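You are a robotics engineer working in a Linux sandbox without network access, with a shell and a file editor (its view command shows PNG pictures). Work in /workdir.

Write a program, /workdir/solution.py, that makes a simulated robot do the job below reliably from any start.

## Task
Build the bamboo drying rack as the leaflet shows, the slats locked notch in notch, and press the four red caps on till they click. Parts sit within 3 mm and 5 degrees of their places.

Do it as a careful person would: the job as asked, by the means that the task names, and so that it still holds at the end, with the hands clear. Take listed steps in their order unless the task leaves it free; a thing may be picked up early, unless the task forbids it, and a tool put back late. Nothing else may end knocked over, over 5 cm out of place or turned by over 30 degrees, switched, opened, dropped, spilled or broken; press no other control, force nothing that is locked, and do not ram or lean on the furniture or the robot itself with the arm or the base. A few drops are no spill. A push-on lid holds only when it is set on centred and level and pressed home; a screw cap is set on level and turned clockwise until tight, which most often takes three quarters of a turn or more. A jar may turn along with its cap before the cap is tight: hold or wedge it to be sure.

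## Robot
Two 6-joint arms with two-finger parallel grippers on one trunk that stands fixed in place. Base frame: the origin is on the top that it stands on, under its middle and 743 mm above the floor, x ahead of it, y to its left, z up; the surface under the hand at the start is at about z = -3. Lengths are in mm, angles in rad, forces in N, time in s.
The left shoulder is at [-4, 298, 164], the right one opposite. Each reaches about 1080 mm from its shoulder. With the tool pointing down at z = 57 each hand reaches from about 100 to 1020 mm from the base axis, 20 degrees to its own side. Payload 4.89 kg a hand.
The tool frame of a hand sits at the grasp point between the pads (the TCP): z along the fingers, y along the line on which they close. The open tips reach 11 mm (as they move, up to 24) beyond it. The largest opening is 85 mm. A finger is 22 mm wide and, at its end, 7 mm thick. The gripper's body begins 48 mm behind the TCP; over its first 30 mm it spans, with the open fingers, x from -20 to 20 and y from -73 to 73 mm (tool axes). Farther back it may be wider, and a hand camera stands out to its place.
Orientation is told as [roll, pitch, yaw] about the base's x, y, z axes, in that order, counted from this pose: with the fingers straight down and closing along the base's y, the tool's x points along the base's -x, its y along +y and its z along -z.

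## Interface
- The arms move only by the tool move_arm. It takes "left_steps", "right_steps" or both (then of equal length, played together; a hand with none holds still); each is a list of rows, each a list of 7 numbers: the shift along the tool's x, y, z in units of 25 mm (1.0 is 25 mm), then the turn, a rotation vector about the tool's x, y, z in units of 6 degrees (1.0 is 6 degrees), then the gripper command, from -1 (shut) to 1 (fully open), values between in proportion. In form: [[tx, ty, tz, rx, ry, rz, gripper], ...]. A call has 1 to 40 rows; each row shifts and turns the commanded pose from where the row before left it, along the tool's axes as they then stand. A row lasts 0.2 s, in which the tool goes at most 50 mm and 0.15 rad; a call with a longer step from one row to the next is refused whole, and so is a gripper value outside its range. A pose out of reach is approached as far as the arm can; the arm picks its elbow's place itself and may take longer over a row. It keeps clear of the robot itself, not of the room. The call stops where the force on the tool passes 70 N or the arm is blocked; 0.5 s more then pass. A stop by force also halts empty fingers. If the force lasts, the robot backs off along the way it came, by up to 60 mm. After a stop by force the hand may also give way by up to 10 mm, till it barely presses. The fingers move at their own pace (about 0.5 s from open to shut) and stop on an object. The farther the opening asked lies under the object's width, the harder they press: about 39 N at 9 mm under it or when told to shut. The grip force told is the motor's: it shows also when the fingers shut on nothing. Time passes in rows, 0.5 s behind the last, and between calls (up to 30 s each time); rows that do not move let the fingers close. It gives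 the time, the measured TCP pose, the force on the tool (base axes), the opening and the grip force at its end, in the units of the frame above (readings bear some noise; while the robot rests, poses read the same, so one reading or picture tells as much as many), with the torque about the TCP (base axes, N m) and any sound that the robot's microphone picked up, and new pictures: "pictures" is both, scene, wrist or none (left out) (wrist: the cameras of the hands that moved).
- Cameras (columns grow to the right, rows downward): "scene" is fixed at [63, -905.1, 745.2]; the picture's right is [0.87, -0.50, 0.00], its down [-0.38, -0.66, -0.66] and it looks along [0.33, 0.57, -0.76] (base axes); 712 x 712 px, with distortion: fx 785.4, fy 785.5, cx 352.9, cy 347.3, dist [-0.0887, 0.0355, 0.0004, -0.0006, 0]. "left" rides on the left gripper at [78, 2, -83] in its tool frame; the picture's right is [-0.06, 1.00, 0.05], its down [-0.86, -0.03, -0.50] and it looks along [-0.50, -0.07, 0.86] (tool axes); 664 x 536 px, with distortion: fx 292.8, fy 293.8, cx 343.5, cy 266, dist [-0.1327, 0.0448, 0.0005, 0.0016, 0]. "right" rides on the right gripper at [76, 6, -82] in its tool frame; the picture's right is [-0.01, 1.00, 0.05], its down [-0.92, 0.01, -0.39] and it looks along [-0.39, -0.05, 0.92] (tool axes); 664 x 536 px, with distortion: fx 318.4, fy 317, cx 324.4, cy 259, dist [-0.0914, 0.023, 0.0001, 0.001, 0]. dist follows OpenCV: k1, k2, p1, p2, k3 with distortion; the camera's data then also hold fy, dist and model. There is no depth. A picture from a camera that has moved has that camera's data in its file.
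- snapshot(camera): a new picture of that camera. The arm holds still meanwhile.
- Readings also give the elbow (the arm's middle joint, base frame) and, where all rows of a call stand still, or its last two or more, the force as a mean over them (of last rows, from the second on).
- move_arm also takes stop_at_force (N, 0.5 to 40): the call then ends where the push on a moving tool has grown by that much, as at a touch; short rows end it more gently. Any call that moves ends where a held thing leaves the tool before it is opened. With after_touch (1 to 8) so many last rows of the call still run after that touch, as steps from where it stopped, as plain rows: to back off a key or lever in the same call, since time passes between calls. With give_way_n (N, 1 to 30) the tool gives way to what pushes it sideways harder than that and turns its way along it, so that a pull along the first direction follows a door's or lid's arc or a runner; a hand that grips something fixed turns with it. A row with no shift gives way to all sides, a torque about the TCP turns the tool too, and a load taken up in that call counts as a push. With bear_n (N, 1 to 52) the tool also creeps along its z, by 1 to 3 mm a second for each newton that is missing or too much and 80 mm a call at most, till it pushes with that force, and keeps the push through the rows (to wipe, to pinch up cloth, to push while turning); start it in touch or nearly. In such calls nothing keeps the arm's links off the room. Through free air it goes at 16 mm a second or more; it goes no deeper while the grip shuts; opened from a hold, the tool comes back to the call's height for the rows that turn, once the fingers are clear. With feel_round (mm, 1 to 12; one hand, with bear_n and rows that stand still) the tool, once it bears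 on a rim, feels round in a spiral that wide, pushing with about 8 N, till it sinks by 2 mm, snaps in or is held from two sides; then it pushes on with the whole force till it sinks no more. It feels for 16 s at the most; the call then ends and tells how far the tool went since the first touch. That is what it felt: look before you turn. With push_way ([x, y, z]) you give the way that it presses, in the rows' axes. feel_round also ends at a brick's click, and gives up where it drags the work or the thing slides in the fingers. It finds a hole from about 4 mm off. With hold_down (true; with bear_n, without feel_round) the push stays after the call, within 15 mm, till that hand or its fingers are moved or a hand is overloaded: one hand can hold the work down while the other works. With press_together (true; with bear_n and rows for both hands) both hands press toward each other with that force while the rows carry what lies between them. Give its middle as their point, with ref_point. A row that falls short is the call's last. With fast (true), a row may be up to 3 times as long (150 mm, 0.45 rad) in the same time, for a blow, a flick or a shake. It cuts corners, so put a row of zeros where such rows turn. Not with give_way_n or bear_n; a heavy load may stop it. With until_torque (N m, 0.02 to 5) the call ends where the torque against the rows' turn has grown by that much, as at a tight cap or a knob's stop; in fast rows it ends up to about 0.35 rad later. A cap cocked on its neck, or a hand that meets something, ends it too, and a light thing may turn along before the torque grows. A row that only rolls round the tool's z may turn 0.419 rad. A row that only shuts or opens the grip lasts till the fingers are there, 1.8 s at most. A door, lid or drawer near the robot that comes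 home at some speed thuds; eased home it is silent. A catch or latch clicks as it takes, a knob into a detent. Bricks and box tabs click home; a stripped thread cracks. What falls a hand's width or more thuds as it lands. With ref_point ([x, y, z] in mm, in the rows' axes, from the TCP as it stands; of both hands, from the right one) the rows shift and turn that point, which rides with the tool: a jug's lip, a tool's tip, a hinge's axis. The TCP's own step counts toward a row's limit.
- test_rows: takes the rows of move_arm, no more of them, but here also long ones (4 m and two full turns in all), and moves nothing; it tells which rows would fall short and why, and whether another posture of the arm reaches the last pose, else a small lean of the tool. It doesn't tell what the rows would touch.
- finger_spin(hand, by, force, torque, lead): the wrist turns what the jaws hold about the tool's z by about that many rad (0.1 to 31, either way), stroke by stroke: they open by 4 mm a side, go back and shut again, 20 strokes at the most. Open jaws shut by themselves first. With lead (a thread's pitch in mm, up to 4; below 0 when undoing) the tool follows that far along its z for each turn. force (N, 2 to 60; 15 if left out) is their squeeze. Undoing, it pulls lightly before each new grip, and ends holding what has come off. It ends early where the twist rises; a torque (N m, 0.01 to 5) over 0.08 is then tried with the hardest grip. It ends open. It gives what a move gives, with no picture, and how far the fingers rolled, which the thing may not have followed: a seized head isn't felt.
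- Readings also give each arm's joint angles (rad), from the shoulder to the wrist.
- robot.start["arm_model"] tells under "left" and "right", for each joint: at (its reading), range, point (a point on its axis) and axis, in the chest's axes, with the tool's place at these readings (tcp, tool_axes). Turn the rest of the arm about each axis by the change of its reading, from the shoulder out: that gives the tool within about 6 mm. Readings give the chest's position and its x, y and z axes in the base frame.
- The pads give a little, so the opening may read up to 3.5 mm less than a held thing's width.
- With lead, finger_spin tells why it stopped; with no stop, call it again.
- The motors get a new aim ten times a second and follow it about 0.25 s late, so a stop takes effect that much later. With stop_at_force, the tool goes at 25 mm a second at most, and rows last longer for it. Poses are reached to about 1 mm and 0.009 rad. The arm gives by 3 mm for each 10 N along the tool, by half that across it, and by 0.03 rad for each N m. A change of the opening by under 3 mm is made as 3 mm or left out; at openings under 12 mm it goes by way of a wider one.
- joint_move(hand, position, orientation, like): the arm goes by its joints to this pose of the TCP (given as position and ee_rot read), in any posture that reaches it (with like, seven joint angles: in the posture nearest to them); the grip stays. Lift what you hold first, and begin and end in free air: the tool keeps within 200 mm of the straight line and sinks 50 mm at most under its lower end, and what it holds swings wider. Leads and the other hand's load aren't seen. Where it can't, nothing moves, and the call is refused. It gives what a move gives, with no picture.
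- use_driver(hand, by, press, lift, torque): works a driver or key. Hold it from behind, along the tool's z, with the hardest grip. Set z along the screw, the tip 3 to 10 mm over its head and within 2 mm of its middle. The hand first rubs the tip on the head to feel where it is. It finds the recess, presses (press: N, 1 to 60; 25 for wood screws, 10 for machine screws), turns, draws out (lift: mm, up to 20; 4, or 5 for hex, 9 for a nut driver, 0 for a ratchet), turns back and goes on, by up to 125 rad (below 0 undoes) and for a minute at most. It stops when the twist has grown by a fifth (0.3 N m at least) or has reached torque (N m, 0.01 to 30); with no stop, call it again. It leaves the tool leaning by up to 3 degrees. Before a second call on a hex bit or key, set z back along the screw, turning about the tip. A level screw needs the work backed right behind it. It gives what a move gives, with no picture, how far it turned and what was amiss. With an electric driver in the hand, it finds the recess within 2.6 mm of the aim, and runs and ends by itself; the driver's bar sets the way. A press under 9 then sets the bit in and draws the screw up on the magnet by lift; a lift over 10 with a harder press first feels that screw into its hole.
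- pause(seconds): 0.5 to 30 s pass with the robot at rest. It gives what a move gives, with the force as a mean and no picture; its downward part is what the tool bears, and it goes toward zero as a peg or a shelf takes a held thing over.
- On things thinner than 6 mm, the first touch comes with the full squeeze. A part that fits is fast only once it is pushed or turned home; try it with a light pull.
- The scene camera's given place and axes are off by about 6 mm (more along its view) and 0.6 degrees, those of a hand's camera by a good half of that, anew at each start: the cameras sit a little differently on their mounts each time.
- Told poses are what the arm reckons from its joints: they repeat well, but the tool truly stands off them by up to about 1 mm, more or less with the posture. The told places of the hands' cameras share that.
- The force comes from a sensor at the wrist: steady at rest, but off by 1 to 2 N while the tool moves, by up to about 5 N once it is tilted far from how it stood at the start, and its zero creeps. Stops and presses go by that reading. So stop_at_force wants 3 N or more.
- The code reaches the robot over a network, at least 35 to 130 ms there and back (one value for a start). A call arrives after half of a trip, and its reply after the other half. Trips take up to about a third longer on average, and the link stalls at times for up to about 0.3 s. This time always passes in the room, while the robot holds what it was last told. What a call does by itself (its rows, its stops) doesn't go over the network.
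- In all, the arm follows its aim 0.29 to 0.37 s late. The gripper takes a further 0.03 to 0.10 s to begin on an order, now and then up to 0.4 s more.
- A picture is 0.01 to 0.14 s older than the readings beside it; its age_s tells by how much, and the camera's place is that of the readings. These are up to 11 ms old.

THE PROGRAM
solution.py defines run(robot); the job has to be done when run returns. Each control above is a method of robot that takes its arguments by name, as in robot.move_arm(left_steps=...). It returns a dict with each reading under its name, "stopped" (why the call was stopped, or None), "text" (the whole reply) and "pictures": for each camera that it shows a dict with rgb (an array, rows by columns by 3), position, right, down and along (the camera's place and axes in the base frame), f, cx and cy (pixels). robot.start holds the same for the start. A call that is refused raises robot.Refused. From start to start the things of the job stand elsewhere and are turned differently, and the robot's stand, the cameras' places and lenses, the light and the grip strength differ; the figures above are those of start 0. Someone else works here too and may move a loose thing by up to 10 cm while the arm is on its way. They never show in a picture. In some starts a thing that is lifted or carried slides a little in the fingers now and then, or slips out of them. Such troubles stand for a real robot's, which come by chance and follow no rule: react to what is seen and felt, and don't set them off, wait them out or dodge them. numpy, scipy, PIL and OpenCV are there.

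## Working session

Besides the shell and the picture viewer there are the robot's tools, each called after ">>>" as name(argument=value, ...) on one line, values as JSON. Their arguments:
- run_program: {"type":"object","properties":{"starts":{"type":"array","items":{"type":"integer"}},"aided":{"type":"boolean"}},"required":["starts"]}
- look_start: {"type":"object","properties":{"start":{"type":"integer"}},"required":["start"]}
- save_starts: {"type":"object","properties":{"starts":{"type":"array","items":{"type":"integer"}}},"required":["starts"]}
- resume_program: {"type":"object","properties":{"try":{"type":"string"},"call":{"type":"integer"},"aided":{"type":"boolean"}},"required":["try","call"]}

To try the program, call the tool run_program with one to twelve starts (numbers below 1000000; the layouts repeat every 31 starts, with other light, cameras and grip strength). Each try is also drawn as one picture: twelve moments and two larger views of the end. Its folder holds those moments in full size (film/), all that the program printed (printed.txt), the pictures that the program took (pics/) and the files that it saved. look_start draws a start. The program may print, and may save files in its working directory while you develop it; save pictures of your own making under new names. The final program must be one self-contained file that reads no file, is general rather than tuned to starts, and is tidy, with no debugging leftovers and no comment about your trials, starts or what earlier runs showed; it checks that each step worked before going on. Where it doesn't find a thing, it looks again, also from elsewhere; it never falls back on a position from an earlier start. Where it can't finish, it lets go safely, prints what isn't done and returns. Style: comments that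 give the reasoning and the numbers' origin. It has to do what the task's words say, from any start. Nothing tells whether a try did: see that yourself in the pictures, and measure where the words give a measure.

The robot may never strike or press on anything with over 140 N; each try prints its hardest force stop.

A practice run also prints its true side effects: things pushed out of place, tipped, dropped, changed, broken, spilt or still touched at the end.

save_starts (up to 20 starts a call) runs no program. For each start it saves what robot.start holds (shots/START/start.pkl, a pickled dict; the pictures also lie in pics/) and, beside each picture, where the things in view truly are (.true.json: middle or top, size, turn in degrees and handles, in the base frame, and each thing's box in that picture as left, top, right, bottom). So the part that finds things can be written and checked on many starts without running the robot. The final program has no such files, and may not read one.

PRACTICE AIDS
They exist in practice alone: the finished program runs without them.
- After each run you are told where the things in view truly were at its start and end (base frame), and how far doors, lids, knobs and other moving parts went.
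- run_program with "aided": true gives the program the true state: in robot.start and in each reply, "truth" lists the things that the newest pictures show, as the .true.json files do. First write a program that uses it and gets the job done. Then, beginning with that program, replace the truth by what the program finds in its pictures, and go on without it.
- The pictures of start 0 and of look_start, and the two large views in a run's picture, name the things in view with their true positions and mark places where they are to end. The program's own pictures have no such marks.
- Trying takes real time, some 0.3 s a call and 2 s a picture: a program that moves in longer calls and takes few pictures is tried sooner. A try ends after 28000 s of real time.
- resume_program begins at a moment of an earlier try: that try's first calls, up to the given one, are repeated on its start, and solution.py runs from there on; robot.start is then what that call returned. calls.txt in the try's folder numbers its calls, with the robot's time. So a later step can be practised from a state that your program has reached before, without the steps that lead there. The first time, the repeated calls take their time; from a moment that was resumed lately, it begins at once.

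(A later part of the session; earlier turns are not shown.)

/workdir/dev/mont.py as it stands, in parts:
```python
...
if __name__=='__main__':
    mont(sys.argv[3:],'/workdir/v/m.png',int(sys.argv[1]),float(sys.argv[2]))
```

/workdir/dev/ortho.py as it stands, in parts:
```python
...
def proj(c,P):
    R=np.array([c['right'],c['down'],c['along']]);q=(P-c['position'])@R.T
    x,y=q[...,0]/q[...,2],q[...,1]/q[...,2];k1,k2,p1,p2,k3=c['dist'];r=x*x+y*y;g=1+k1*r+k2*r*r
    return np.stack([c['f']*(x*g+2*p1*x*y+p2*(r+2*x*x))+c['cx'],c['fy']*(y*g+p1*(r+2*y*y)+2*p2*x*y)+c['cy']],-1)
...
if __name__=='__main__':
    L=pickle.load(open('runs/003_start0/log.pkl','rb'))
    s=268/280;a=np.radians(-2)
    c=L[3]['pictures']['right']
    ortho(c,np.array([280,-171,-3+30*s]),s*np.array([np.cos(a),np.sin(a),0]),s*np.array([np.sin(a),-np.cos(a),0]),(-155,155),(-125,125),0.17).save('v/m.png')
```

>>> run_program(starts=[62,63,68,70,71,79,82,83,88,90,91,92], aided=true)

```text
start 62: the program ran to its end; ended at 53 s after 21 calls; force stops 0; side effects: none; picture: runs/007_start62/film.png
truly, at the start (base frame, mm): rack frame middle [280.0, -171.0, 24.0], turned -2.0 degrees; long slat middle [385.0, -307.0, 5.0], turned 6.0 degrees; short slat middle [355.0, -639.0, 5.0], turned 7.0 degrees; long slat middle [403.0, -341.0, 5.0], turned 9.0 degrees; short slat middle [462.0, -501.0, 5.0], turned 1.0 degrees; long slat middle [422.0, -383.0, 5.0], turned -174.0 degrees; short slat middle [396.0, -554.0, 5.0], turned 6.0 degrees; long slat middle [411.0, -581.0, 5.0], turned -174.0 degrees; short slat middle [292.0, 28.0, 5.0], turned 8.0 degrees; top rail middle [269.0, 101.0, 3.0], turned 3.0 degrees; top rail middle [379.0, -460.0, 3.0], turned 12.0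 degrees; peg cap middle [468.0, -6.0, 5.0], turned 154.0 degrees; peg cap middle [451.0, 73.0, 5.0], turned -23.0 degrees; peg cap middle [489.0, -167.0, 5.0], turned 97.0 degrees; peg cap middle [456.0, -182.0, 5.0], turned -144.0 degrees; leaflet middle [631.0, -142.0, 130.0], turned -82.0 degrees
truly, at the end (base frame, mm): rack frame middle [280.0, -171.0, 24.0], turned -2.0 degrees; long slat middle [385.0, -307.0, 5.0], turned 6.0 degrees; short slat middle [355.0, -639.0, 5.0], turned 7.0 degrees; long slat middle [403.0, -341.0, 5.0], turned 9.0 degrees; short slat middle [462.0, -501.0, 5.0], turned 1.0 degrees; long slat middle [422.0, -383.0, 5.0], turned -174.0 degrees; short slat middle [396.0, -554.0, 5.0], turned 6.0 degrees; long slat middle [411.0, -581.0, 5.0], turned -174.0 degrees; short slat middle [292.0, 28.0, 5.0], turned 8.0 degrees; top rail middle [269.0, 101.0, 3.0], turned 3.0 degrees; top rail middle [379.0, -460.0, 3.0], turned 12.0 degrees; peg cap middle [468.0, -6.0, 5.0], turned 154.0 degrees; peg cap middle [451.0, 73.0, 5.0], turned -23.0 degrees; peg cap middle [489.0, -167.0, 5.0], turned 97.0 degrees; peg cap middle [456.0, -182.0, 5.0], turned -144.0 degrees; leaflet middle [631.0, -142.0, 130.0], turned -82.0 degrees

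start 63: the program ran to its end; ended at 42 s after 15 calls; force stops 0; side effects: none; picture: runs/007_start63/film.png
truly, at the start (base frame, mm): rack frame middle [242.0, 23.0, 19.0], turned -97.0 degrees; long slat middle [275.0, -159.0, 0.0], turned -5.0 degrees; short slat middle [359.0, -349.0, 0.0], turned -21.0 degrees; long slat middle [292.0, -193.0, 0.0], turned -7.0 degrees; short slat middle [234.0, -367.0, 0.0], turned -2.0 degrees; long slat middle [264.0, -236.0, 0.0], turned -7.0 degrees; short slat middle [240.0, -411.0, 0.0], turned -6.0 degrees; long slat middle [205.0, -275.0, 0.0], turned -7.0 degrees; short slat middle [390.0, -452.0, 0.0], turned 0.0 degrees; top rail middle [418.0, 289.0, -2.0], turned 171.0 degrees; top rail middle [234.0, 261.0, -2.0], turned -5.0 degrees; peg cap middle [420.0, 189.0, 0.0], turned 52.0 degrees; peg cap middle [422.0, 120.0, 0.0], turned -126.0 degrees; peg cap middle [386.0, 44.0, 0.0], turned 95.0 degrees; peg cap middle [396.0, -89.0, 0.0], turned 145.0 degrees; leaflet middle [565.0, -59.0, 125.0], turned -97.0 degrees
truly, at the end (base frame, mm): rack frame middle [242.0, 23.0, 19.0], turned -97.0 degrees; long slat middle [275.0, -159.0, 0.0], turned -5.0 degrees; short slat middle [359.0, -349.0, 0.0], turned -21.0 degrees; long slat middle [292.0, -193.0, 0.0], turned -7.0 degrees; short slat middle [234.0, -367.0, 0.0], turned -2.0 degrees; long slat middle [264.0, -236.0, 0.0], turned -7.0 degrees; short slat middle [240.0, -411.0, 0.0], turned -6.0 degrees; long slat middle [205.0, -275.0, 0.0], turned -7.0 degrees; short slat middle [390.0, -452.0, 0.0], turned 0.0 degrees; top rail middle [418.0, 289.0, -2.0], turned 171.0 degrees; top rail middle [234.0, 261.0,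 -2.0], turned -5.0 degrees; peg cap middle [420.0, 189.0, 0.0], turned 52.0 degrees; peg cap middle [422.0, 120.0, 0.0], turned -126.0 degrees; peg cap middle [386.0, 44.0, 0.0], turned 95.0 degrees; peg cap middle [396.0, -89.0, 0.0], turned 145.0 degrees; leaflet middle [565.0, -59.0, 125.0], turned -97.0 degrees

start 68: the program ran to its end; ended at 42 s after 15 calls; force stops 0; side effects: none; picture: runs/007_start68/film.png
truly, at the start (base frame, mm): rack frame middle [197.0, 49.0, 27.0], turned -89.0 degrees; long slat middle [231.0, -126.0, 8.0], turned -177.0 degrees; short slat middle [305.0, -299.0, 8.0], turned 11.0 degrees; long slat middle [345.0, -445.0, 8.0], turned 3.0 degrees; short slat middle [343.0, -356.0, 8.0], turned -2.0 degrees; long slat middle [363.0, 290.0, 8.0], turned -3.0 degrees; short slat middle [342.0, -210.0, 8.0], turned 0.0 degrees; long slat middle [251.0, -253.0, 8.0], turned 6.0 degrees; short slat middle [365.0, -172.0, 8.0], turned -4.0 degrees; top rail middle [356.0, -397.0, 6.0], turned 175.0 degrees; top rail middle [315.0, 249.0, 6.0], turned -1.0 degrees; peg cap middle [412.0, 189.0, 8.0], turned 104.0 degrees; peg cap middle [363.0, 320.0, 8.0], turned -167.0 degrees; peg cap middle [411.0, -15.0, 8.0], turned 47.0 degrees; peg cap middle [402.0, -65.0, 8.0], turned 172.0 degrees; leaflet middle [592.0, -16.0, 132.0], turned -89.0 degrees
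truly, at the end (base frame, mm): rack frame middle [197.0, 49.0, 27.0], turned -89.0 degrees; long slat middle [231.0, -126.0, 8.0], turned -177.0 degrees; short slat middle [305.0, -299.0, 8.0], turned 11.0 degrees; long slat middle [345.0, -445.0, 8.0], turned 3.0 degrees; short slat middle [343.0, -356.0, 8.0], turned -2.0 degrees; long slat middle [363.0, 290.0, 8.0], turned -3.0 degrees; short slat middle [342.0, -210.0, 8.0], turned 0.0 degrees; long slat middle [251.0, -253.0, 8.0], turned 6.0 degrees; short slat middle [365.0, -172.0, 8.0], turned -4.0 degrees; top rail middle [356.0, -397.0, 6.0], turned 175.0 degrees; top rail middle [315.0, 249.0, 6.0], turned -1.0 degrees; peg cap middle [412.0, 189.0, 8.0], turned 104.0 degrees; peg cap middle [363.0, 320.0, 8.0], turned -167.0 degrees; peg cap middle [411.0, -15.0, 8.0], turned 47.0 degrees; peg cap middle [402.0, -65.0, 8.0], turned 172.0 degrees; leaflet middle [592.0, -16.0, 132.0], turned -89.0 degrees

start 70: the program ran to its end; ended at 42 s after 15 calls; force stops 0; side effects: none; picture: runs/007_start70/film.png
truly, at the start (base frame, mm): rack frame middle [331.0, 35.0, 25.0], turned -89.0 degrees; long slat middle [314.0, -163.0, 6.0], turned -5.0 degrees; short slat middle [371.0, -437.0, 6.0], turned -2.0 degrees; long slat middle [553.0, -337.0, 6.0], turned 7.0 degrees; short slat middle [408.0, -500.0, 6.0], turned 7.0 degrees; long slat middle [378.0, -244.0, 6.0], turned -1.0 degrees; short slat middle [284.0, -385.0, 6.0], turned -8.0 degrees; long slat middle [358.0, -281.0, 6.0], turned 1.0 degrees; short slat middle [378.0, -205.0, 6.0], turned -3.0 degrees; top rail middle [370.0, 281.0, 4.0], turned 14.0 degrees; top rail middle [454.0, 217.0, 4.0],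 turned -2.0 degrees; peg cap middle [509.0, 121.0, 6.0], turned -52.0 degrees; peg cap middle [462.0, -12.0, 6.0], turned 71.0 degrees; peg cap middle [498.0, 157.0, 6.0], turned -79.0 degrees; peg cap middle [505.0, -48.0, 6.0], turned 82.0 degrees; leaflet middle [638.0, -31.0, 131.0], turned -90.0 degrees
truly, at the end (base frame, mm): rack frame middle [331.0, 35.0, 25.0], turned -89.0 degrees; long slat middle [314.0, -163.0, 6.0], turned -5.0 degrees; short slat middle [371.0, -437.0, 6.0], turned -2.0 degrees; long slat middle [553.0, -337.0, 6.0], turned 7.0 degrees; short slat middle [408.0, -500.0, 6.0], turned 7.0 degrees; long slat middle [378.0, -244.0, 6.0], turned -1.0 degrees; short slat middle [284.0, -385.0, 6.0], turned -8.0 degrees; long slat middle [358.0, -281.0, 6.0], turned 1.0 degrees; short slat middle [378.0, -205.0, 6.0], turned -3.0 degrees; top rail middle [370.0, 281.0, 4.0], turned 14.0 degrees; top rail middle [454.0, 217.0, 4.0], turned -2.0 degrees; peg cap middle [509.0, 121.0, 6.0], turned -52.0 degrees; peg cap middle [462.0, -12.0, 6.0], turned 71.0 degrees; peg cap middle [498.0, 157.0, 6.0], turned -79.0 degrees; peg cap middle [505.0, -48.0, 6.0], turned 82.0 degrees; leaflet middle [638.0, -31.0, 131.0], turned -90.0 degrees

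start 71: the program ran to its end; ended at 42 s after 15 calls; force stops 0; side effects: none; picture: runs/007_start71/film.png
truly, at the start (base frame, mm): rack frame middle [319.0, 64.0, 23.0], turned -84.0 degrees; long slat middle [281.0, -126.0, 2.0], turned -175.0 degrees; short slat middle [501.0, -292.0, 2.0], turned 8.0 degrees; long slat middle [312.0, -176.0, 2.0], turned 0.0 degrees; short slat middle [376.0, -342.0, 2.0], turned 1.0 degrees; long slat middle [326.0, -217.0, 2.0], turned 3.0 degrees; short slat middle [323.0, -393.0, 2.0], turned 5.0 degrees; long slat middle [404.0, -249.0, 2.0], turned 8.0 degrees; short slat middle [358.0, -439.0, 2.0], turned 9.0 degrees; top rail middle [369.0, 334.0, 0.0], turned 4.0 degrees; top rail middle [491.0, 295.0, 0.0], turned -161.0 degrees; peg cap middle [490.0, 210.0, 2.0], turned 103.0 degrees; peg cap middle [456.0, 130.0, 2.0], turned 64.0 degrees; peg cap middle [493.0, 94.0, 2.0], turned 142.0 degrees; peg cap middle [485.0, -101.0, 2.0], turned 55.0 degrees; leaflet middle [626.0, 36.0, 126.0], turned -85.0 degrees
truly, at the end (base frame, mm): rack frame middle [319.0, 64.0, 23.0], turned -84.0 degrees; long slat middle [281.0, -126.0, 2.0], turned -175.0 degrees; short slat middle [501.0, -292.0, 2.0], turned 8.0 degrees; long slat middle [312.0, -176.0, 2.0], turned 0.0 degrees; short slat middle [376.0, -342.0, 2.0], turned 1.0 degrees; long slat middle [326.0, -217.0, 2.0], turned 3.0 degrees; short slat middle [323.0, -393.0, 2.0], turned 5.0 degrees; long slat middle [404.0, -249.0, 2.0], turned 8.0 degrees; short slat middle [358.0, -439.0, 2.0], turned 9.0 degrees; top rail middle [369.0, 334.0, 0.0], turned 4.0 degrees; top rail middle [491.0, 295.0, 0.0], turned -161.0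 degrees; peg cap middle [490.0, 210.0, 2.0], turned 103.0 degrees; peg cap middle [456.0, 130.0, 2.0], turned 64.0 degrees; peg cap middle [493.0, 94.0, 2.0], turned 142.0 degrees; peg cap middle [485.0, -101.0, 2.0], turned 55.0 degrees; leaflet middle [626.0, 36.0, 126.0], turned -85.0 degrees

start 79: the program ran to its end; ended at 42 s after 15 calls; force stops 0; side effects: none; picture: runs/007_start79/film.png
truly, at the start (base frame, mm): rack frame middle [227.0, 35.0, 19.0], turned -86.0 degrees; long slat middle [450.0, -456.0, 0.0], turned 14.0 degrees; short slat middle [264.0, -340.0, 0.0], turned 10.0 degrees; long slat middle [318.0, -203.0, 0.0], turned 5.0 degrees; short slat middle [388.0, -368.0, 0.0], turned 16.0 degrees; long slat middle [288.0, 305.0, 0.0], turned 9.0 degrees; short slat middle [472.0, -400.0, 0.0], turned 9.0 degrees; long slat middle [425.0, -278.0, 0.0], turned 10.0 degrees; short slat middle [318.0, -130.0, 0.0], turned 22.0 degrees; top rail middle [358.0, -234.0, -2.0], turned -177.0 degrees; top rail middle [288.0, 234.0, -2.0], turned -8.0 degrees; peg cap middle [385.0, 158.0, 0.0], turned 110.0 degrees; peg cap middle [418.0, 135.0, 0.0], turned 83.0 degrees; peg cap middle [424.0, -26.0, 0.0], turned 91.0 degrees; peg cap middle [441.0, 14.0, 0.0], turned 76.0 degrees; leaflet middle [581.0, 12.0, 125.0], turned -82.0 degrees
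truly, at the end (base frame, mm): rack frame middle [227.0, 35.0, 19.0], turned -86.0 degrees; long slat middle [450.0, -456.0, 0.0], turned 14.0 degrees; short slat middle [264.0, -340.0, 0.0], turned 10.0 degrees; long slat middle [318.0, -203.0, 0.0], turned 5.0 degrees; short slat middle [388.0, -368.0, 0.0], turned 16.0 degrees; long slat middle [288.0, 305.0, 0.0], turned 9.0 degrees; short slat middle [472.0, -400.0, 0.0], turned 9.0 degrees; long slat middle [425.0, -278.0, 0.0], turned 10.0 degrees; short slat middle [318.0, -130.0, 0.0], turned 22.0 degrees; top rail middle [358.0, -234.0, -2.0], turned -177.0 degrees; top rail middle [288.0, 234.0, -2.0], turned -8.0 degrees; peg cap middle [385.0, 158.0, 0.0], turned 110.0 degrees; peg cap middle [418.0, 135.0, 0.0], turned 83.0 degrees; peg cap middle [424.0, -26.0, 0.0], turned 91.0 degrees; peg cap middle [441.0, 14.0, 0.0], turned 76.0 degrees; pink food colour bottle middle [506.0, -642.0, 399.0], turned -83.0 degrees

start 82: the program ran to its end; ended at 44 s after 15 calls; force stops 0; side effects: none; picture: runs/007_start82/film.png
truly, at the start (base frame, mm): rack frame middle [336.0, 126.0, 18.0], turned -75.0 degrees; long slat middle [350.0, -50.0, -1.0], turned 13.0 degrees; short slat middle [356.0, -249.0, -1.0], turned 9.0 degrees; long slat middle [280.0, -121.0, -1.0], turned 5.0 degrees; short slat middle [281.0, -302.0, -1.0], turned 15.0 degrees; long slat middle [305.0, -178.0, -1.0], turned 9.0 degrees; short slat middle [479.0, -295.0, -1.0], turned 20.0 degrees; long slat middle [444.0, -205.0, -1.0], turned 6.0 degrees; short slat middle [331.0, -377.0, -1.0], turned 16.0 degrees; top rail middle [389.0, 362.0, -3.0], turned 14.0 degrees; top rail middle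 [371.0, 321.0, -3.0], turned 13.0 degrees; peg cap middle [457.0, 203.0, -1.0], turned 34.0 degrees; peg cap middle [483.0, 177.0, -1.0], turned 108.0 degrees; peg cap middle [489.0, 129.0, -1.0], turned 119.0 degrees; peg cap middle [497.0, 28.0, -1.0], turned 72.0 degrees; leaflet middle [622.0, 70.0, 124.0], turned -81.0 degrees
truly, at the end (base frame, mm): rack frame middle [336.0, 126.0, 18.0], turned -75.0 degrees; long slat middle [350.0, -50.0, -1.0], turned 13.0 degrees; short slat middle [356.0, -249.0, -1.0], turned 9.0 degrees; long slat middle [280.0, -121.0, -1.0], turned 5.0 degrees; short slat middle [281.0, -302.0, -1.0], turned 15.0 degrees; long slat middle [305.0, -178.0, -1.0], turned 9.0 degrees; short slat middle [479.0, -295.0, -1.0], turned 20.0 degrees; long slat middle [444.0, -205.0, -1.0], turned 6.0 degrees; short slat middle [331.0, -377.0, -1.0], turned 16.0 degrees; top rail middle [389.0, 362.0, -3.0], turned 14.0 degrees; top rail middle [371.0, 321.0, -3.0], turned 13.0 degrees; peg cap middle [457.0, 203.0, -1.0], turned 34.0 degrees; peg cap middle [483.0, 177.0, -1.0], turned 108.0 degrees; peg cap middle [489.0, 129.0, -1.0], turned 119.0 degrees; peg cap middle [497.0, 28.0, -1.0], turned 72.0 degrees; leaflet middle [622.0, 70.0, 124.0], turned -81.0 degrees

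start 83: the program ran to its end; ended at 41 s after 15 calls; force stops 0; side effects: none; picture: runs/007_start83/film.png
truly, at the start (base frame, mm): rack frame middle [249.0, 23.0, 23.0], turned -159.0 degrees; long slat middle [303.0, -155.0, 4.0], turned 13.0 degrees; short slat middle [394.0, -183.0, 4.0], turned 12.0 degrees; long slat middle [329.0, -318.0, 4.0], turned 6.0 degrees; short slat middle [321.0, -267.0, 4.0], turned 9.0 degrees; long slat middle [363.0, -228.0, 4.0], turned 10.0 degrees; short slat middle [488.0, -377.0, 4.0], turned 20.0 degrees; long slat middle [380.0, -345.0, 4.0], turned 8.0 degrees; short slat middle [385.0, -445.0, 4.0], turned 13.0 degrees; top rail middle [330.0, 277.0, 2.0], turned 4.0 degrees; top rail middle [184.0, 232.0, 2.0], turned 3.0 degrees; peg cap middle [289.0, 194.0, 4.0], turned 17.0 degrees; peg cap middle [351.0, 198.0, 4.0], turned -40.0 degrees; peg cap middle [416.0, 77.0, 4.0], turned 95.0 degrees; peg cap middle [491.0, -81.0, 4.0], turned 110.0 degrees; leaflet middle [621.0, 22.0, 129.0], turned -81.0 degrees
truly, at the end (base frame, mm):

start 88: the program ran to its end; ended at 42 s after 15 calls; force stops 0; side effects: none; picture: runs/007_start88/film.png
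truly, at the start (base frame, mm): rack frame middle [320.0, 7.0, 27.0], turned -92.0 degrees; long slat middle [321.0, -169.0, 6.0], turned -2.0 degrees; short slat middle [223.0, -356.0, 6.0], turned -1.0 degrees; long slat middle [266.0, -225.0, 6.0], turned 175.0 degrees; short slat middle [294.0, -407.0, 6.0], turned -7.0 degrees; long slat middle [274.0, -277.0, 6.0], turned -5.0 degrees; short slat middle [361.0, -453.0, 6.0], turned -1.0 degrees; long slat middle [210.0, -320.0, 6.0], turned -3.0 degrees; short slat middle [254.0, -492.0, 6.0], turned -2.0 degrees; top rail middle [364.0, 250.0, 4.0], turned -4.0 degrees; top rail middle [382.0, 201.0, 4.0], turned 0.0 degrees; peg cap middle [486.0, 105.0, 6.0], turned 143.0 degrees; peg cap middle [479.0, 19.0, 6.0], turned 94.0 degrees; peg cap middle [442.0, -255.0, 6.0], turned 174.0 degrees; peg cap middle [464.0, -76.0, 6.0], turned -174.0 degrees; leaflet middle [595.0, -64.0, 130.0], turned -95.0 degrees
truly, at the end (base frame, mm): rack frame middle [320.0, 7.0, 27.0], turned -92.0 degrees; long slat middle [321.0, -169.0, 6.0], turned -2.0 degrees; short slat middle [223.0, -356.0, 6.0], turned -1.0 degrees; long slat middle [266.0, -225.0, 6.0], turned 175.0 degrees; short slat middle [294.0, -407.0, 6.0], turned -7.0 degrees; long slat middle [274.0, -277.0, 6.0], turned -5.0 degrees; short slat middle [361.0, -453.0, 6.0], turned -1.0 degrees; long slat middle [210.0, -320.0, 6.0], turned -3.0 degrees; short slat middle [254.0, -492.0, 6.0], turned -2.0 degrees; top rail middle [364.0, 250.0, 4.0], turned -4.0 degrees; top rail middle [382.0, 201.0, 4.0], turned 0.0 degrees; peg cap middle [486.0, 105.0, 6.0], turned 143.0 degrees; peg cap middle [479.0, 19.0, 6.0], turned 94.0 degrees; peg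 cap middle [442.0, -255.0, 6.0], turned 174.0 degrees; peg cap middle [464.0, -76.0, 6.0], turned -174.0 degrees; leaflet middle [595.0, -64.0, 130.0], turned -95.0 degrees

start 90: the program ran to its end; ended at 43 s after 15 calls; force stops 0; side effects: none; picture: runs/007_start90/film.png
truly, at the start (base frame, mm): rack frame middle [304.0, -41.0, 24.0], turned -96.0 degrees; long slat middle [305.0, -222.0, 3.0], turned -3.0 degrees; short slat middle [298.0, -395.0, 3.0], turned -10.0 degrees; long slat middle [323.0, -276.0, 3.0], turned -9.0 degrees; short slat middle [286.0, -444.0, 3.0], turned -6.0 degrees; long slat middle [299.0, -303.0, 3.0], turned 171.0 degrees; short slat middle [276.0, -496.0, 3.0], turned -5.0 degrees; long slat middle [312.0, -354.0, 3.0], turned -6.0 degrees; short slat middle [236.0, -557.0, 3.0], turned -12.0 degrees; top rail middle [387.0, 221.0, 1.0], turned -7.0 degrees; top rail middle [424.0, 148.0, 1.0], turned -10.0 degrees; peg cap middle [462.0, 22.0, 3.0], turned 86.0 degrees; peg cap middle [466.0, 99.0, 3.0], turned -44.0 degrees; peg cap middle [450.0, -140.0, 3.0], turned 43.0 degrees; peg cap middle [474.0, -11.0, 3.0], turned -170.0 degrees; leaflet middle [601.0, -133.0, 127.0], turned -97.0 degrees
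truly, at the end (base frame, mm): rack frame middle [304.0, -41.0, 24.0], turned -96.0 degrees; long slat middle [305.0, -222.0, 3.0], turned -3.0 degrees; short slat middle [298.0, -395.0, 3.0], turned -10.0 degrees; long slat middle [323.0, -276.0, 3.0], turned -9.0 degrees; short slat middle [286.0, -444.0, 3.0], turned -6.0 degrees; long slat middle [299.0, -303.0, 3.0], turned 171.0 degrees; short slat middle [276.0, -496.0, 3.0], turned -5.0 degrees; long slat middle [312.0, -354.0, 3.0], turned -6.0 degrees; short slat middle [236.0, -557.0, 3.0], turned -12.0 degrees; top rail middle [387.0, 221.0, 1.0], turned -7.0 degrees; top rail middle [424.0, 148.0, 1.0], turned -10.0 degrees; peg cap middle [462.0, 22.0, 3.0], turned 86.0 degrees; peg cap middle [466.0, 99.0, 3.0], turned -44.0 degrees; peg cap middle [450.0, -140.0, 3.0], turned 43.0 degrees; peg cap middle [474.0, -11.0, 3.0], turned -170.0 degrees; leaflet middle [601.0, -133.0, 127.0], turned -97.0 degrees

start 91: the program ran to its end; ended at 42 s after 15 calls; force stops 0; side effects: none; picture: runs/007_start91/film.png
truly, at the start (base frame, mm): rack frame middle [285.0, -24.0, 25.0], turned -81.0 degrees; long slat middle [411.0, -175.0, 6.0], turned 14.0 degrees; short slat middle [385.0, -385.0, 6.0], turned 4.0 degrees; long slat middle [427.0, -247.0, 6.0], turned -1.0 degrees; short slat middle [442.0, -415.0, 6.0], turned 8.0 degrees; long slat middle [394.0, -277.0, 6.0], turned -3.0 degrees; short slat middle [432.0, -481.0, 6.0], turned 17.0 degrees; long slat middle [320.0, -358.0, 6.0], turned 12.0 degrees; short slat middle [339.0, -544.0, 6.0], turned -162.0 degrees; top rail middle [185.0, 184.0, 4.0], turned 12.0 degrees; top rail middle [328.0, 179.0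, 4.0], turned 14.0 degrees; peg cap middle [433.0, 96.0, 6.0], turned 53.0 degrees; peg cap middle [491.0, 11.0, 6.0], turned 105.0 degrees; peg cap middle [472.0, 86.0, 6.0], turned 52.0 degrees; peg cap middle [571.0, -344.0, 6.0], turned 33.0 degrees; leaflet middle [631.0, -35.0, 131.0], turned -80.0 degrees
truly, at the end (base frame, mm): rack frame middle [285.0, -24.0, 25.0], turned -81.0 degrees; long slat middle [411.0, -175.0, 6.0], turned 14.0 degrees; short slat middle [385.0, -385.0, 6.0], turned 4.0 degrees; long slat middle [427.0, -247.0, 6.0], turned -1.0 degrees; short slat middle [442.0, -415.0, 6.0], turned 8.0 degrees; long slat middle [394.0, -277.0, 6.0], turned -3.0 degrees; short slat middle [432.0, -481.0, 6.0], turned 17.0 degrees; long slat middle [320.0, -358.0, 6.0], turned 12.0 degrees; short slat middle [339.0, -544.0, 6.0], turned -162.0 degrees; top rail middle [185.0, 184.0, 4.0], turned 12.0 degrees; top rail middle [328.0, 179.0, 4.0], turned 14.0 degrees; peg cap middle [433.0, 96.0, 6.0], turned 53.0 degrees; peg cap middle [491.0, 11.0, 6.0], turned 105.0 degrees; peg cap middle [472.0, 86.0, 6.0], turned 52.0 degrees; peg cap middle [571.0, -344.0, 6.0], turned 33.0 degrees; leaflet middle [631.0, -35.0, 131.0], turned -80.0 degrees

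start 92: the program ran to its end; ended at 42 s after 15 calls; force stops 0; side effects: none; picture: runs/007_start92/film.png
truly, at the start (base frame, mm): rack frame middle [301.0, 36.0, 25.0], turned -177.0 degrees; long slat middle [330.0, -130.0, 4.0], turned -2.0 degrees; short slat middle [266.0, -291.0, 4.0], turned -3.0 degrees; long slat middle [364.0, -171.0, 4.0], turned -6.0 degrees; short slat middle [365.0, -355.0, 4.0], turned 2.0 degrees; long slat middle [342.0, -222.0, 4.0], turned -3.0 degrees; short slat middle [312.0, -401.0, 4.0], turned 5.0 degrees; long slat middle [360.0, -260.0, 4.0], turned -6.0 degrees; short slat middle [388.0, -459.0, 4.0], turned -10.0 degrees; top rail middle [381.0, 289.0, 2.0], turned -5.0 degrees; top rail middle [245.0, 248.0, 2.0], turned -2.0 degrees; peg cap middle [514.0, 141.0, 4.0], turned -153.0 degrees; peg cap middle [457.0, -102.0, 4.0], turned 50.0 degrees; peg cap middle [479.0, 11.0, 4.0], turned 103.0 degrees; peg cap middle [496.0, -39.0, 4.0], turned -154.0 degrees; leaflet middle [635.0, -34.0, 128.0], turned -96.0 degrees
truly, at the end (base frame, mm): rack frame middle [301.0, 36.0, 25.0], turned -177.0 degrees; long slat middle [330.0, -130.0, 4.0], turned -2.0 degrees; short slat middle [266.0, -291.0, 4.0], turned -3.0 degrees; long slat middle [364.0, -171.0, 4.0], turned -6.0 degrees; short slat middle [365.0, -355.0, 4.0], turned 2.0 degrees; long slat middle [342.0, -222.0, 4.0], turned -3.0 degrees; short slat middle [312.0, -401.0, 4.0], turned 5.0 degrees; long slat middle [360.0, -260.0, 4.0], turned -6.0 degrees; short slat middle [388.0, -459.0, 4.0], turned -10.0 degrees; top rail middle [381.0, 289.0, 2.0], turned -5.0 degrees; top rail middle [245.0, 248.0, 2.0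], turned -2.0 degrees; peg cap middle [514.0, 141.0, 4.0], turned -153.0 degrees; peg cap middle [457.0, -102.0, 4.0], turned 50.0 degrees; peg cap middle [479.0, 11.0, 4.0], turned 103.0 degrees; peg cap middle [496.0, -39.0, 4.0], turned -154.0 degrees; leaflet middle [635.0, -34.0, 128.0], turned -96.0 degrees
```

```bash
cd /workdir; cat > dev/truth.py <<'E'
import json,pickle,glob,numpy as np,os
def build():
    TT={}
    for s in range(31):
        T=[]
        def add(t):
            if 'centre' in t and not any(u['name']==t['name'] and np.linalg.norm(np.subtract(u['centre'],t['centre']))<5 for u in T): T.append(t)
        for c in('scene','left','right'):
            for t in json.load(open(f'/workdir/shots/{s}/pics/000_{c}.true.json'))['things']: add(t)
        for d in glob.glob('/workdir/runs/00[67]_*'):
            if int(d.split('start')[1])%31==s:
                for r in pickle.load(open(d+'/log.pkl','rb')):
                    for t in r['truth']: add(t)
        TT[s]=T
    pickle.dump(TT,open('/workdir/dev/truth.pkl','wb'))
if not os.path.exists('/workdir/dev/truth.pkl'): build()
TT=pickle.load(open('/workdir/dev/truth.pkl','rb'))
K={'rack frame':'frame','long slat':'long','short slat':'short','top rail':'rail','peg cap':'cap','leaflet':'leaflet'}
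def truth(s,kind): return [t for t in TT[s%31] if K.get(t['name'])==kind]
def scale(s): return truth(s,'frame')[0]['size'][0]/280
def table(s): return truth(s,'frame')[0]['foot_top_z'][0]
E
cat > dev/colours.py <<'E'
from truth import *
from ortho import proj
import cv2
rows=[]
def pics():
    for s in range(32):
        d=pickle.load(open(f'/workdir/shots/{s}/start.pkl','rb'))
        for h in('left','right'): yield s,h,d['pictures'][h]
    for d in glob.glob('/workdir/runs/00[67]_*'):
        for r in pickle.load(open(d+'/log.pkl','rb'))[1:]:
            for h,c in r.get('pictures',{}).items(): yield int(d.split('start')[1]),h,c
PT={'frame':[(x,y,30) for x in(-100,-50,0,50,100) for y in(-100,100)],'long':[(x,0,16) for x in(-110,-50,0,50,110)],'short':[(x,0,16) for x in(-70,-30,0,30,70)],'rail':[(x,0,12) for x in(-90,-40,0,40,90)],'cap':[(0,0,14)],'table':[(x,y,0) for x in(-50,0,50) for y in(-30,30)]}
for s,h,c in pics():
    im=cv2.blur(c['rgb'].astype('float32'),(2,2))
    L=np.log(cv2.blur(im,(5,5))+8)[:330:4,::4].reshape(-1,3);ch=np.c_[L[:,0]-L[:,1],(L[:,0]+L[:,1])/2-L[:,2]];g=np.median(ch,0)
    for i in range(4): g=ch[np.linalg.norm(ch-g,axis=1)<.07].mean(0)
    for k in PT:
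        for t in truth(s,'frame' if k=='table' else k):
            a=np.radians(t['yaw']);R=np.array([[np.cos(a),-np.sin(a),0],[np.sin(a),np.cos(a),0],[0,0,1]])
            uv=proj(c,np.array(PT[k])*scale(s)@R.T+[*t['centre'][:2],table(s)]).round().astype(int)
            uv=uv[(uv[:,0]>5)&(uv[:,0]<655)&(uv[:,1]>5)&(uv[:,1]<280)]
            if len(uv)<min(3,len(PT[k])):continue
            cs=[]
            for u,v in uv:
                p=im[v-3:v+4,u-3:u+4].reshape(-1,3);q=np.log(p+8);q=np.c_[q[:,0]-q[:,1],(q[:,0]+q[:,1])/2-q[:,2]]-g
                i=np.argsort(np.linalg.norm(q,axis=1)*p.mean(1)**(2 if k=='long' else 0.5))[-8] if k!='table' else 24
                cs.append([*q[i],p[i].max()])
            rows.append((s,h,k,*np.median(cs,0),*g))
pickle.dump(rows,open('/tmp/col.pkl','wb'))
W=np.full((1000,1400,3),255,'uint8');C={'frame':(0,0,0),'long':(0,160,255),'short':(0,160,0),'rail':(200,0,0),'cap':(0,0,255),'table':(128,128,128)}
f=lambda a,b:(int(350+a*600),int(850-b*600))
for x in np.arange(-.4,1.8,.2):
    cv2.line(W,f(x,-1),f(x,2),(230,230,230));cv2.line(W,f(-1,x),f(2,x),(230,230,230));cv2.putText(W,'%.1f'%x,f(x,-.2),0,.5,(0,0,0));cv2.putText(W,'%.1f'%x,f(-.55,x),0,.5,(0,0,0))
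for s,h,k,a,b,m,*g in rows:
    if np.isfinite(a): cv2.circle(W,f(a,b),2,C[k],-1);cv2.circle(W,f(g[0]+1.2,g[1]+1.1),2,(200,0,200),-1)
cv2.imwrite('/workdir/v/m.png',W)
E
cd dev; python3 colours.py 2>&1 | tail -3; python3 -c "import matplotlib" ; python3 -c "import torch"; python3 -c "import sklearn"; python3 -c "import numba"; which gcc
```

```text
Traceback (most recent call last):
  File "<string>", line 1, in <module>
    import matplotlib
ModuleNotFoundError: No module named 'matplotlib'
Traceback (most recent call last):
  File "<string>", line 1, in <module>
    import torch
ModuleNotFoundError: No module named 'torch'
Traceback (most recent call last):
  File "<string>", line 1, in <module>
    import sklearn
ModuleNotFoundError: No module named 'sklearn'
Traceback (most recent call last):
  File "<string>", line 1, in <module>
    import numba
ModuleNotFoundError: No module named 'numba'
which: no gcc in (/usr/local/sbin:/usr/local/bin:/usr/sbin:/usr/bin:/sbin:/bin)
```

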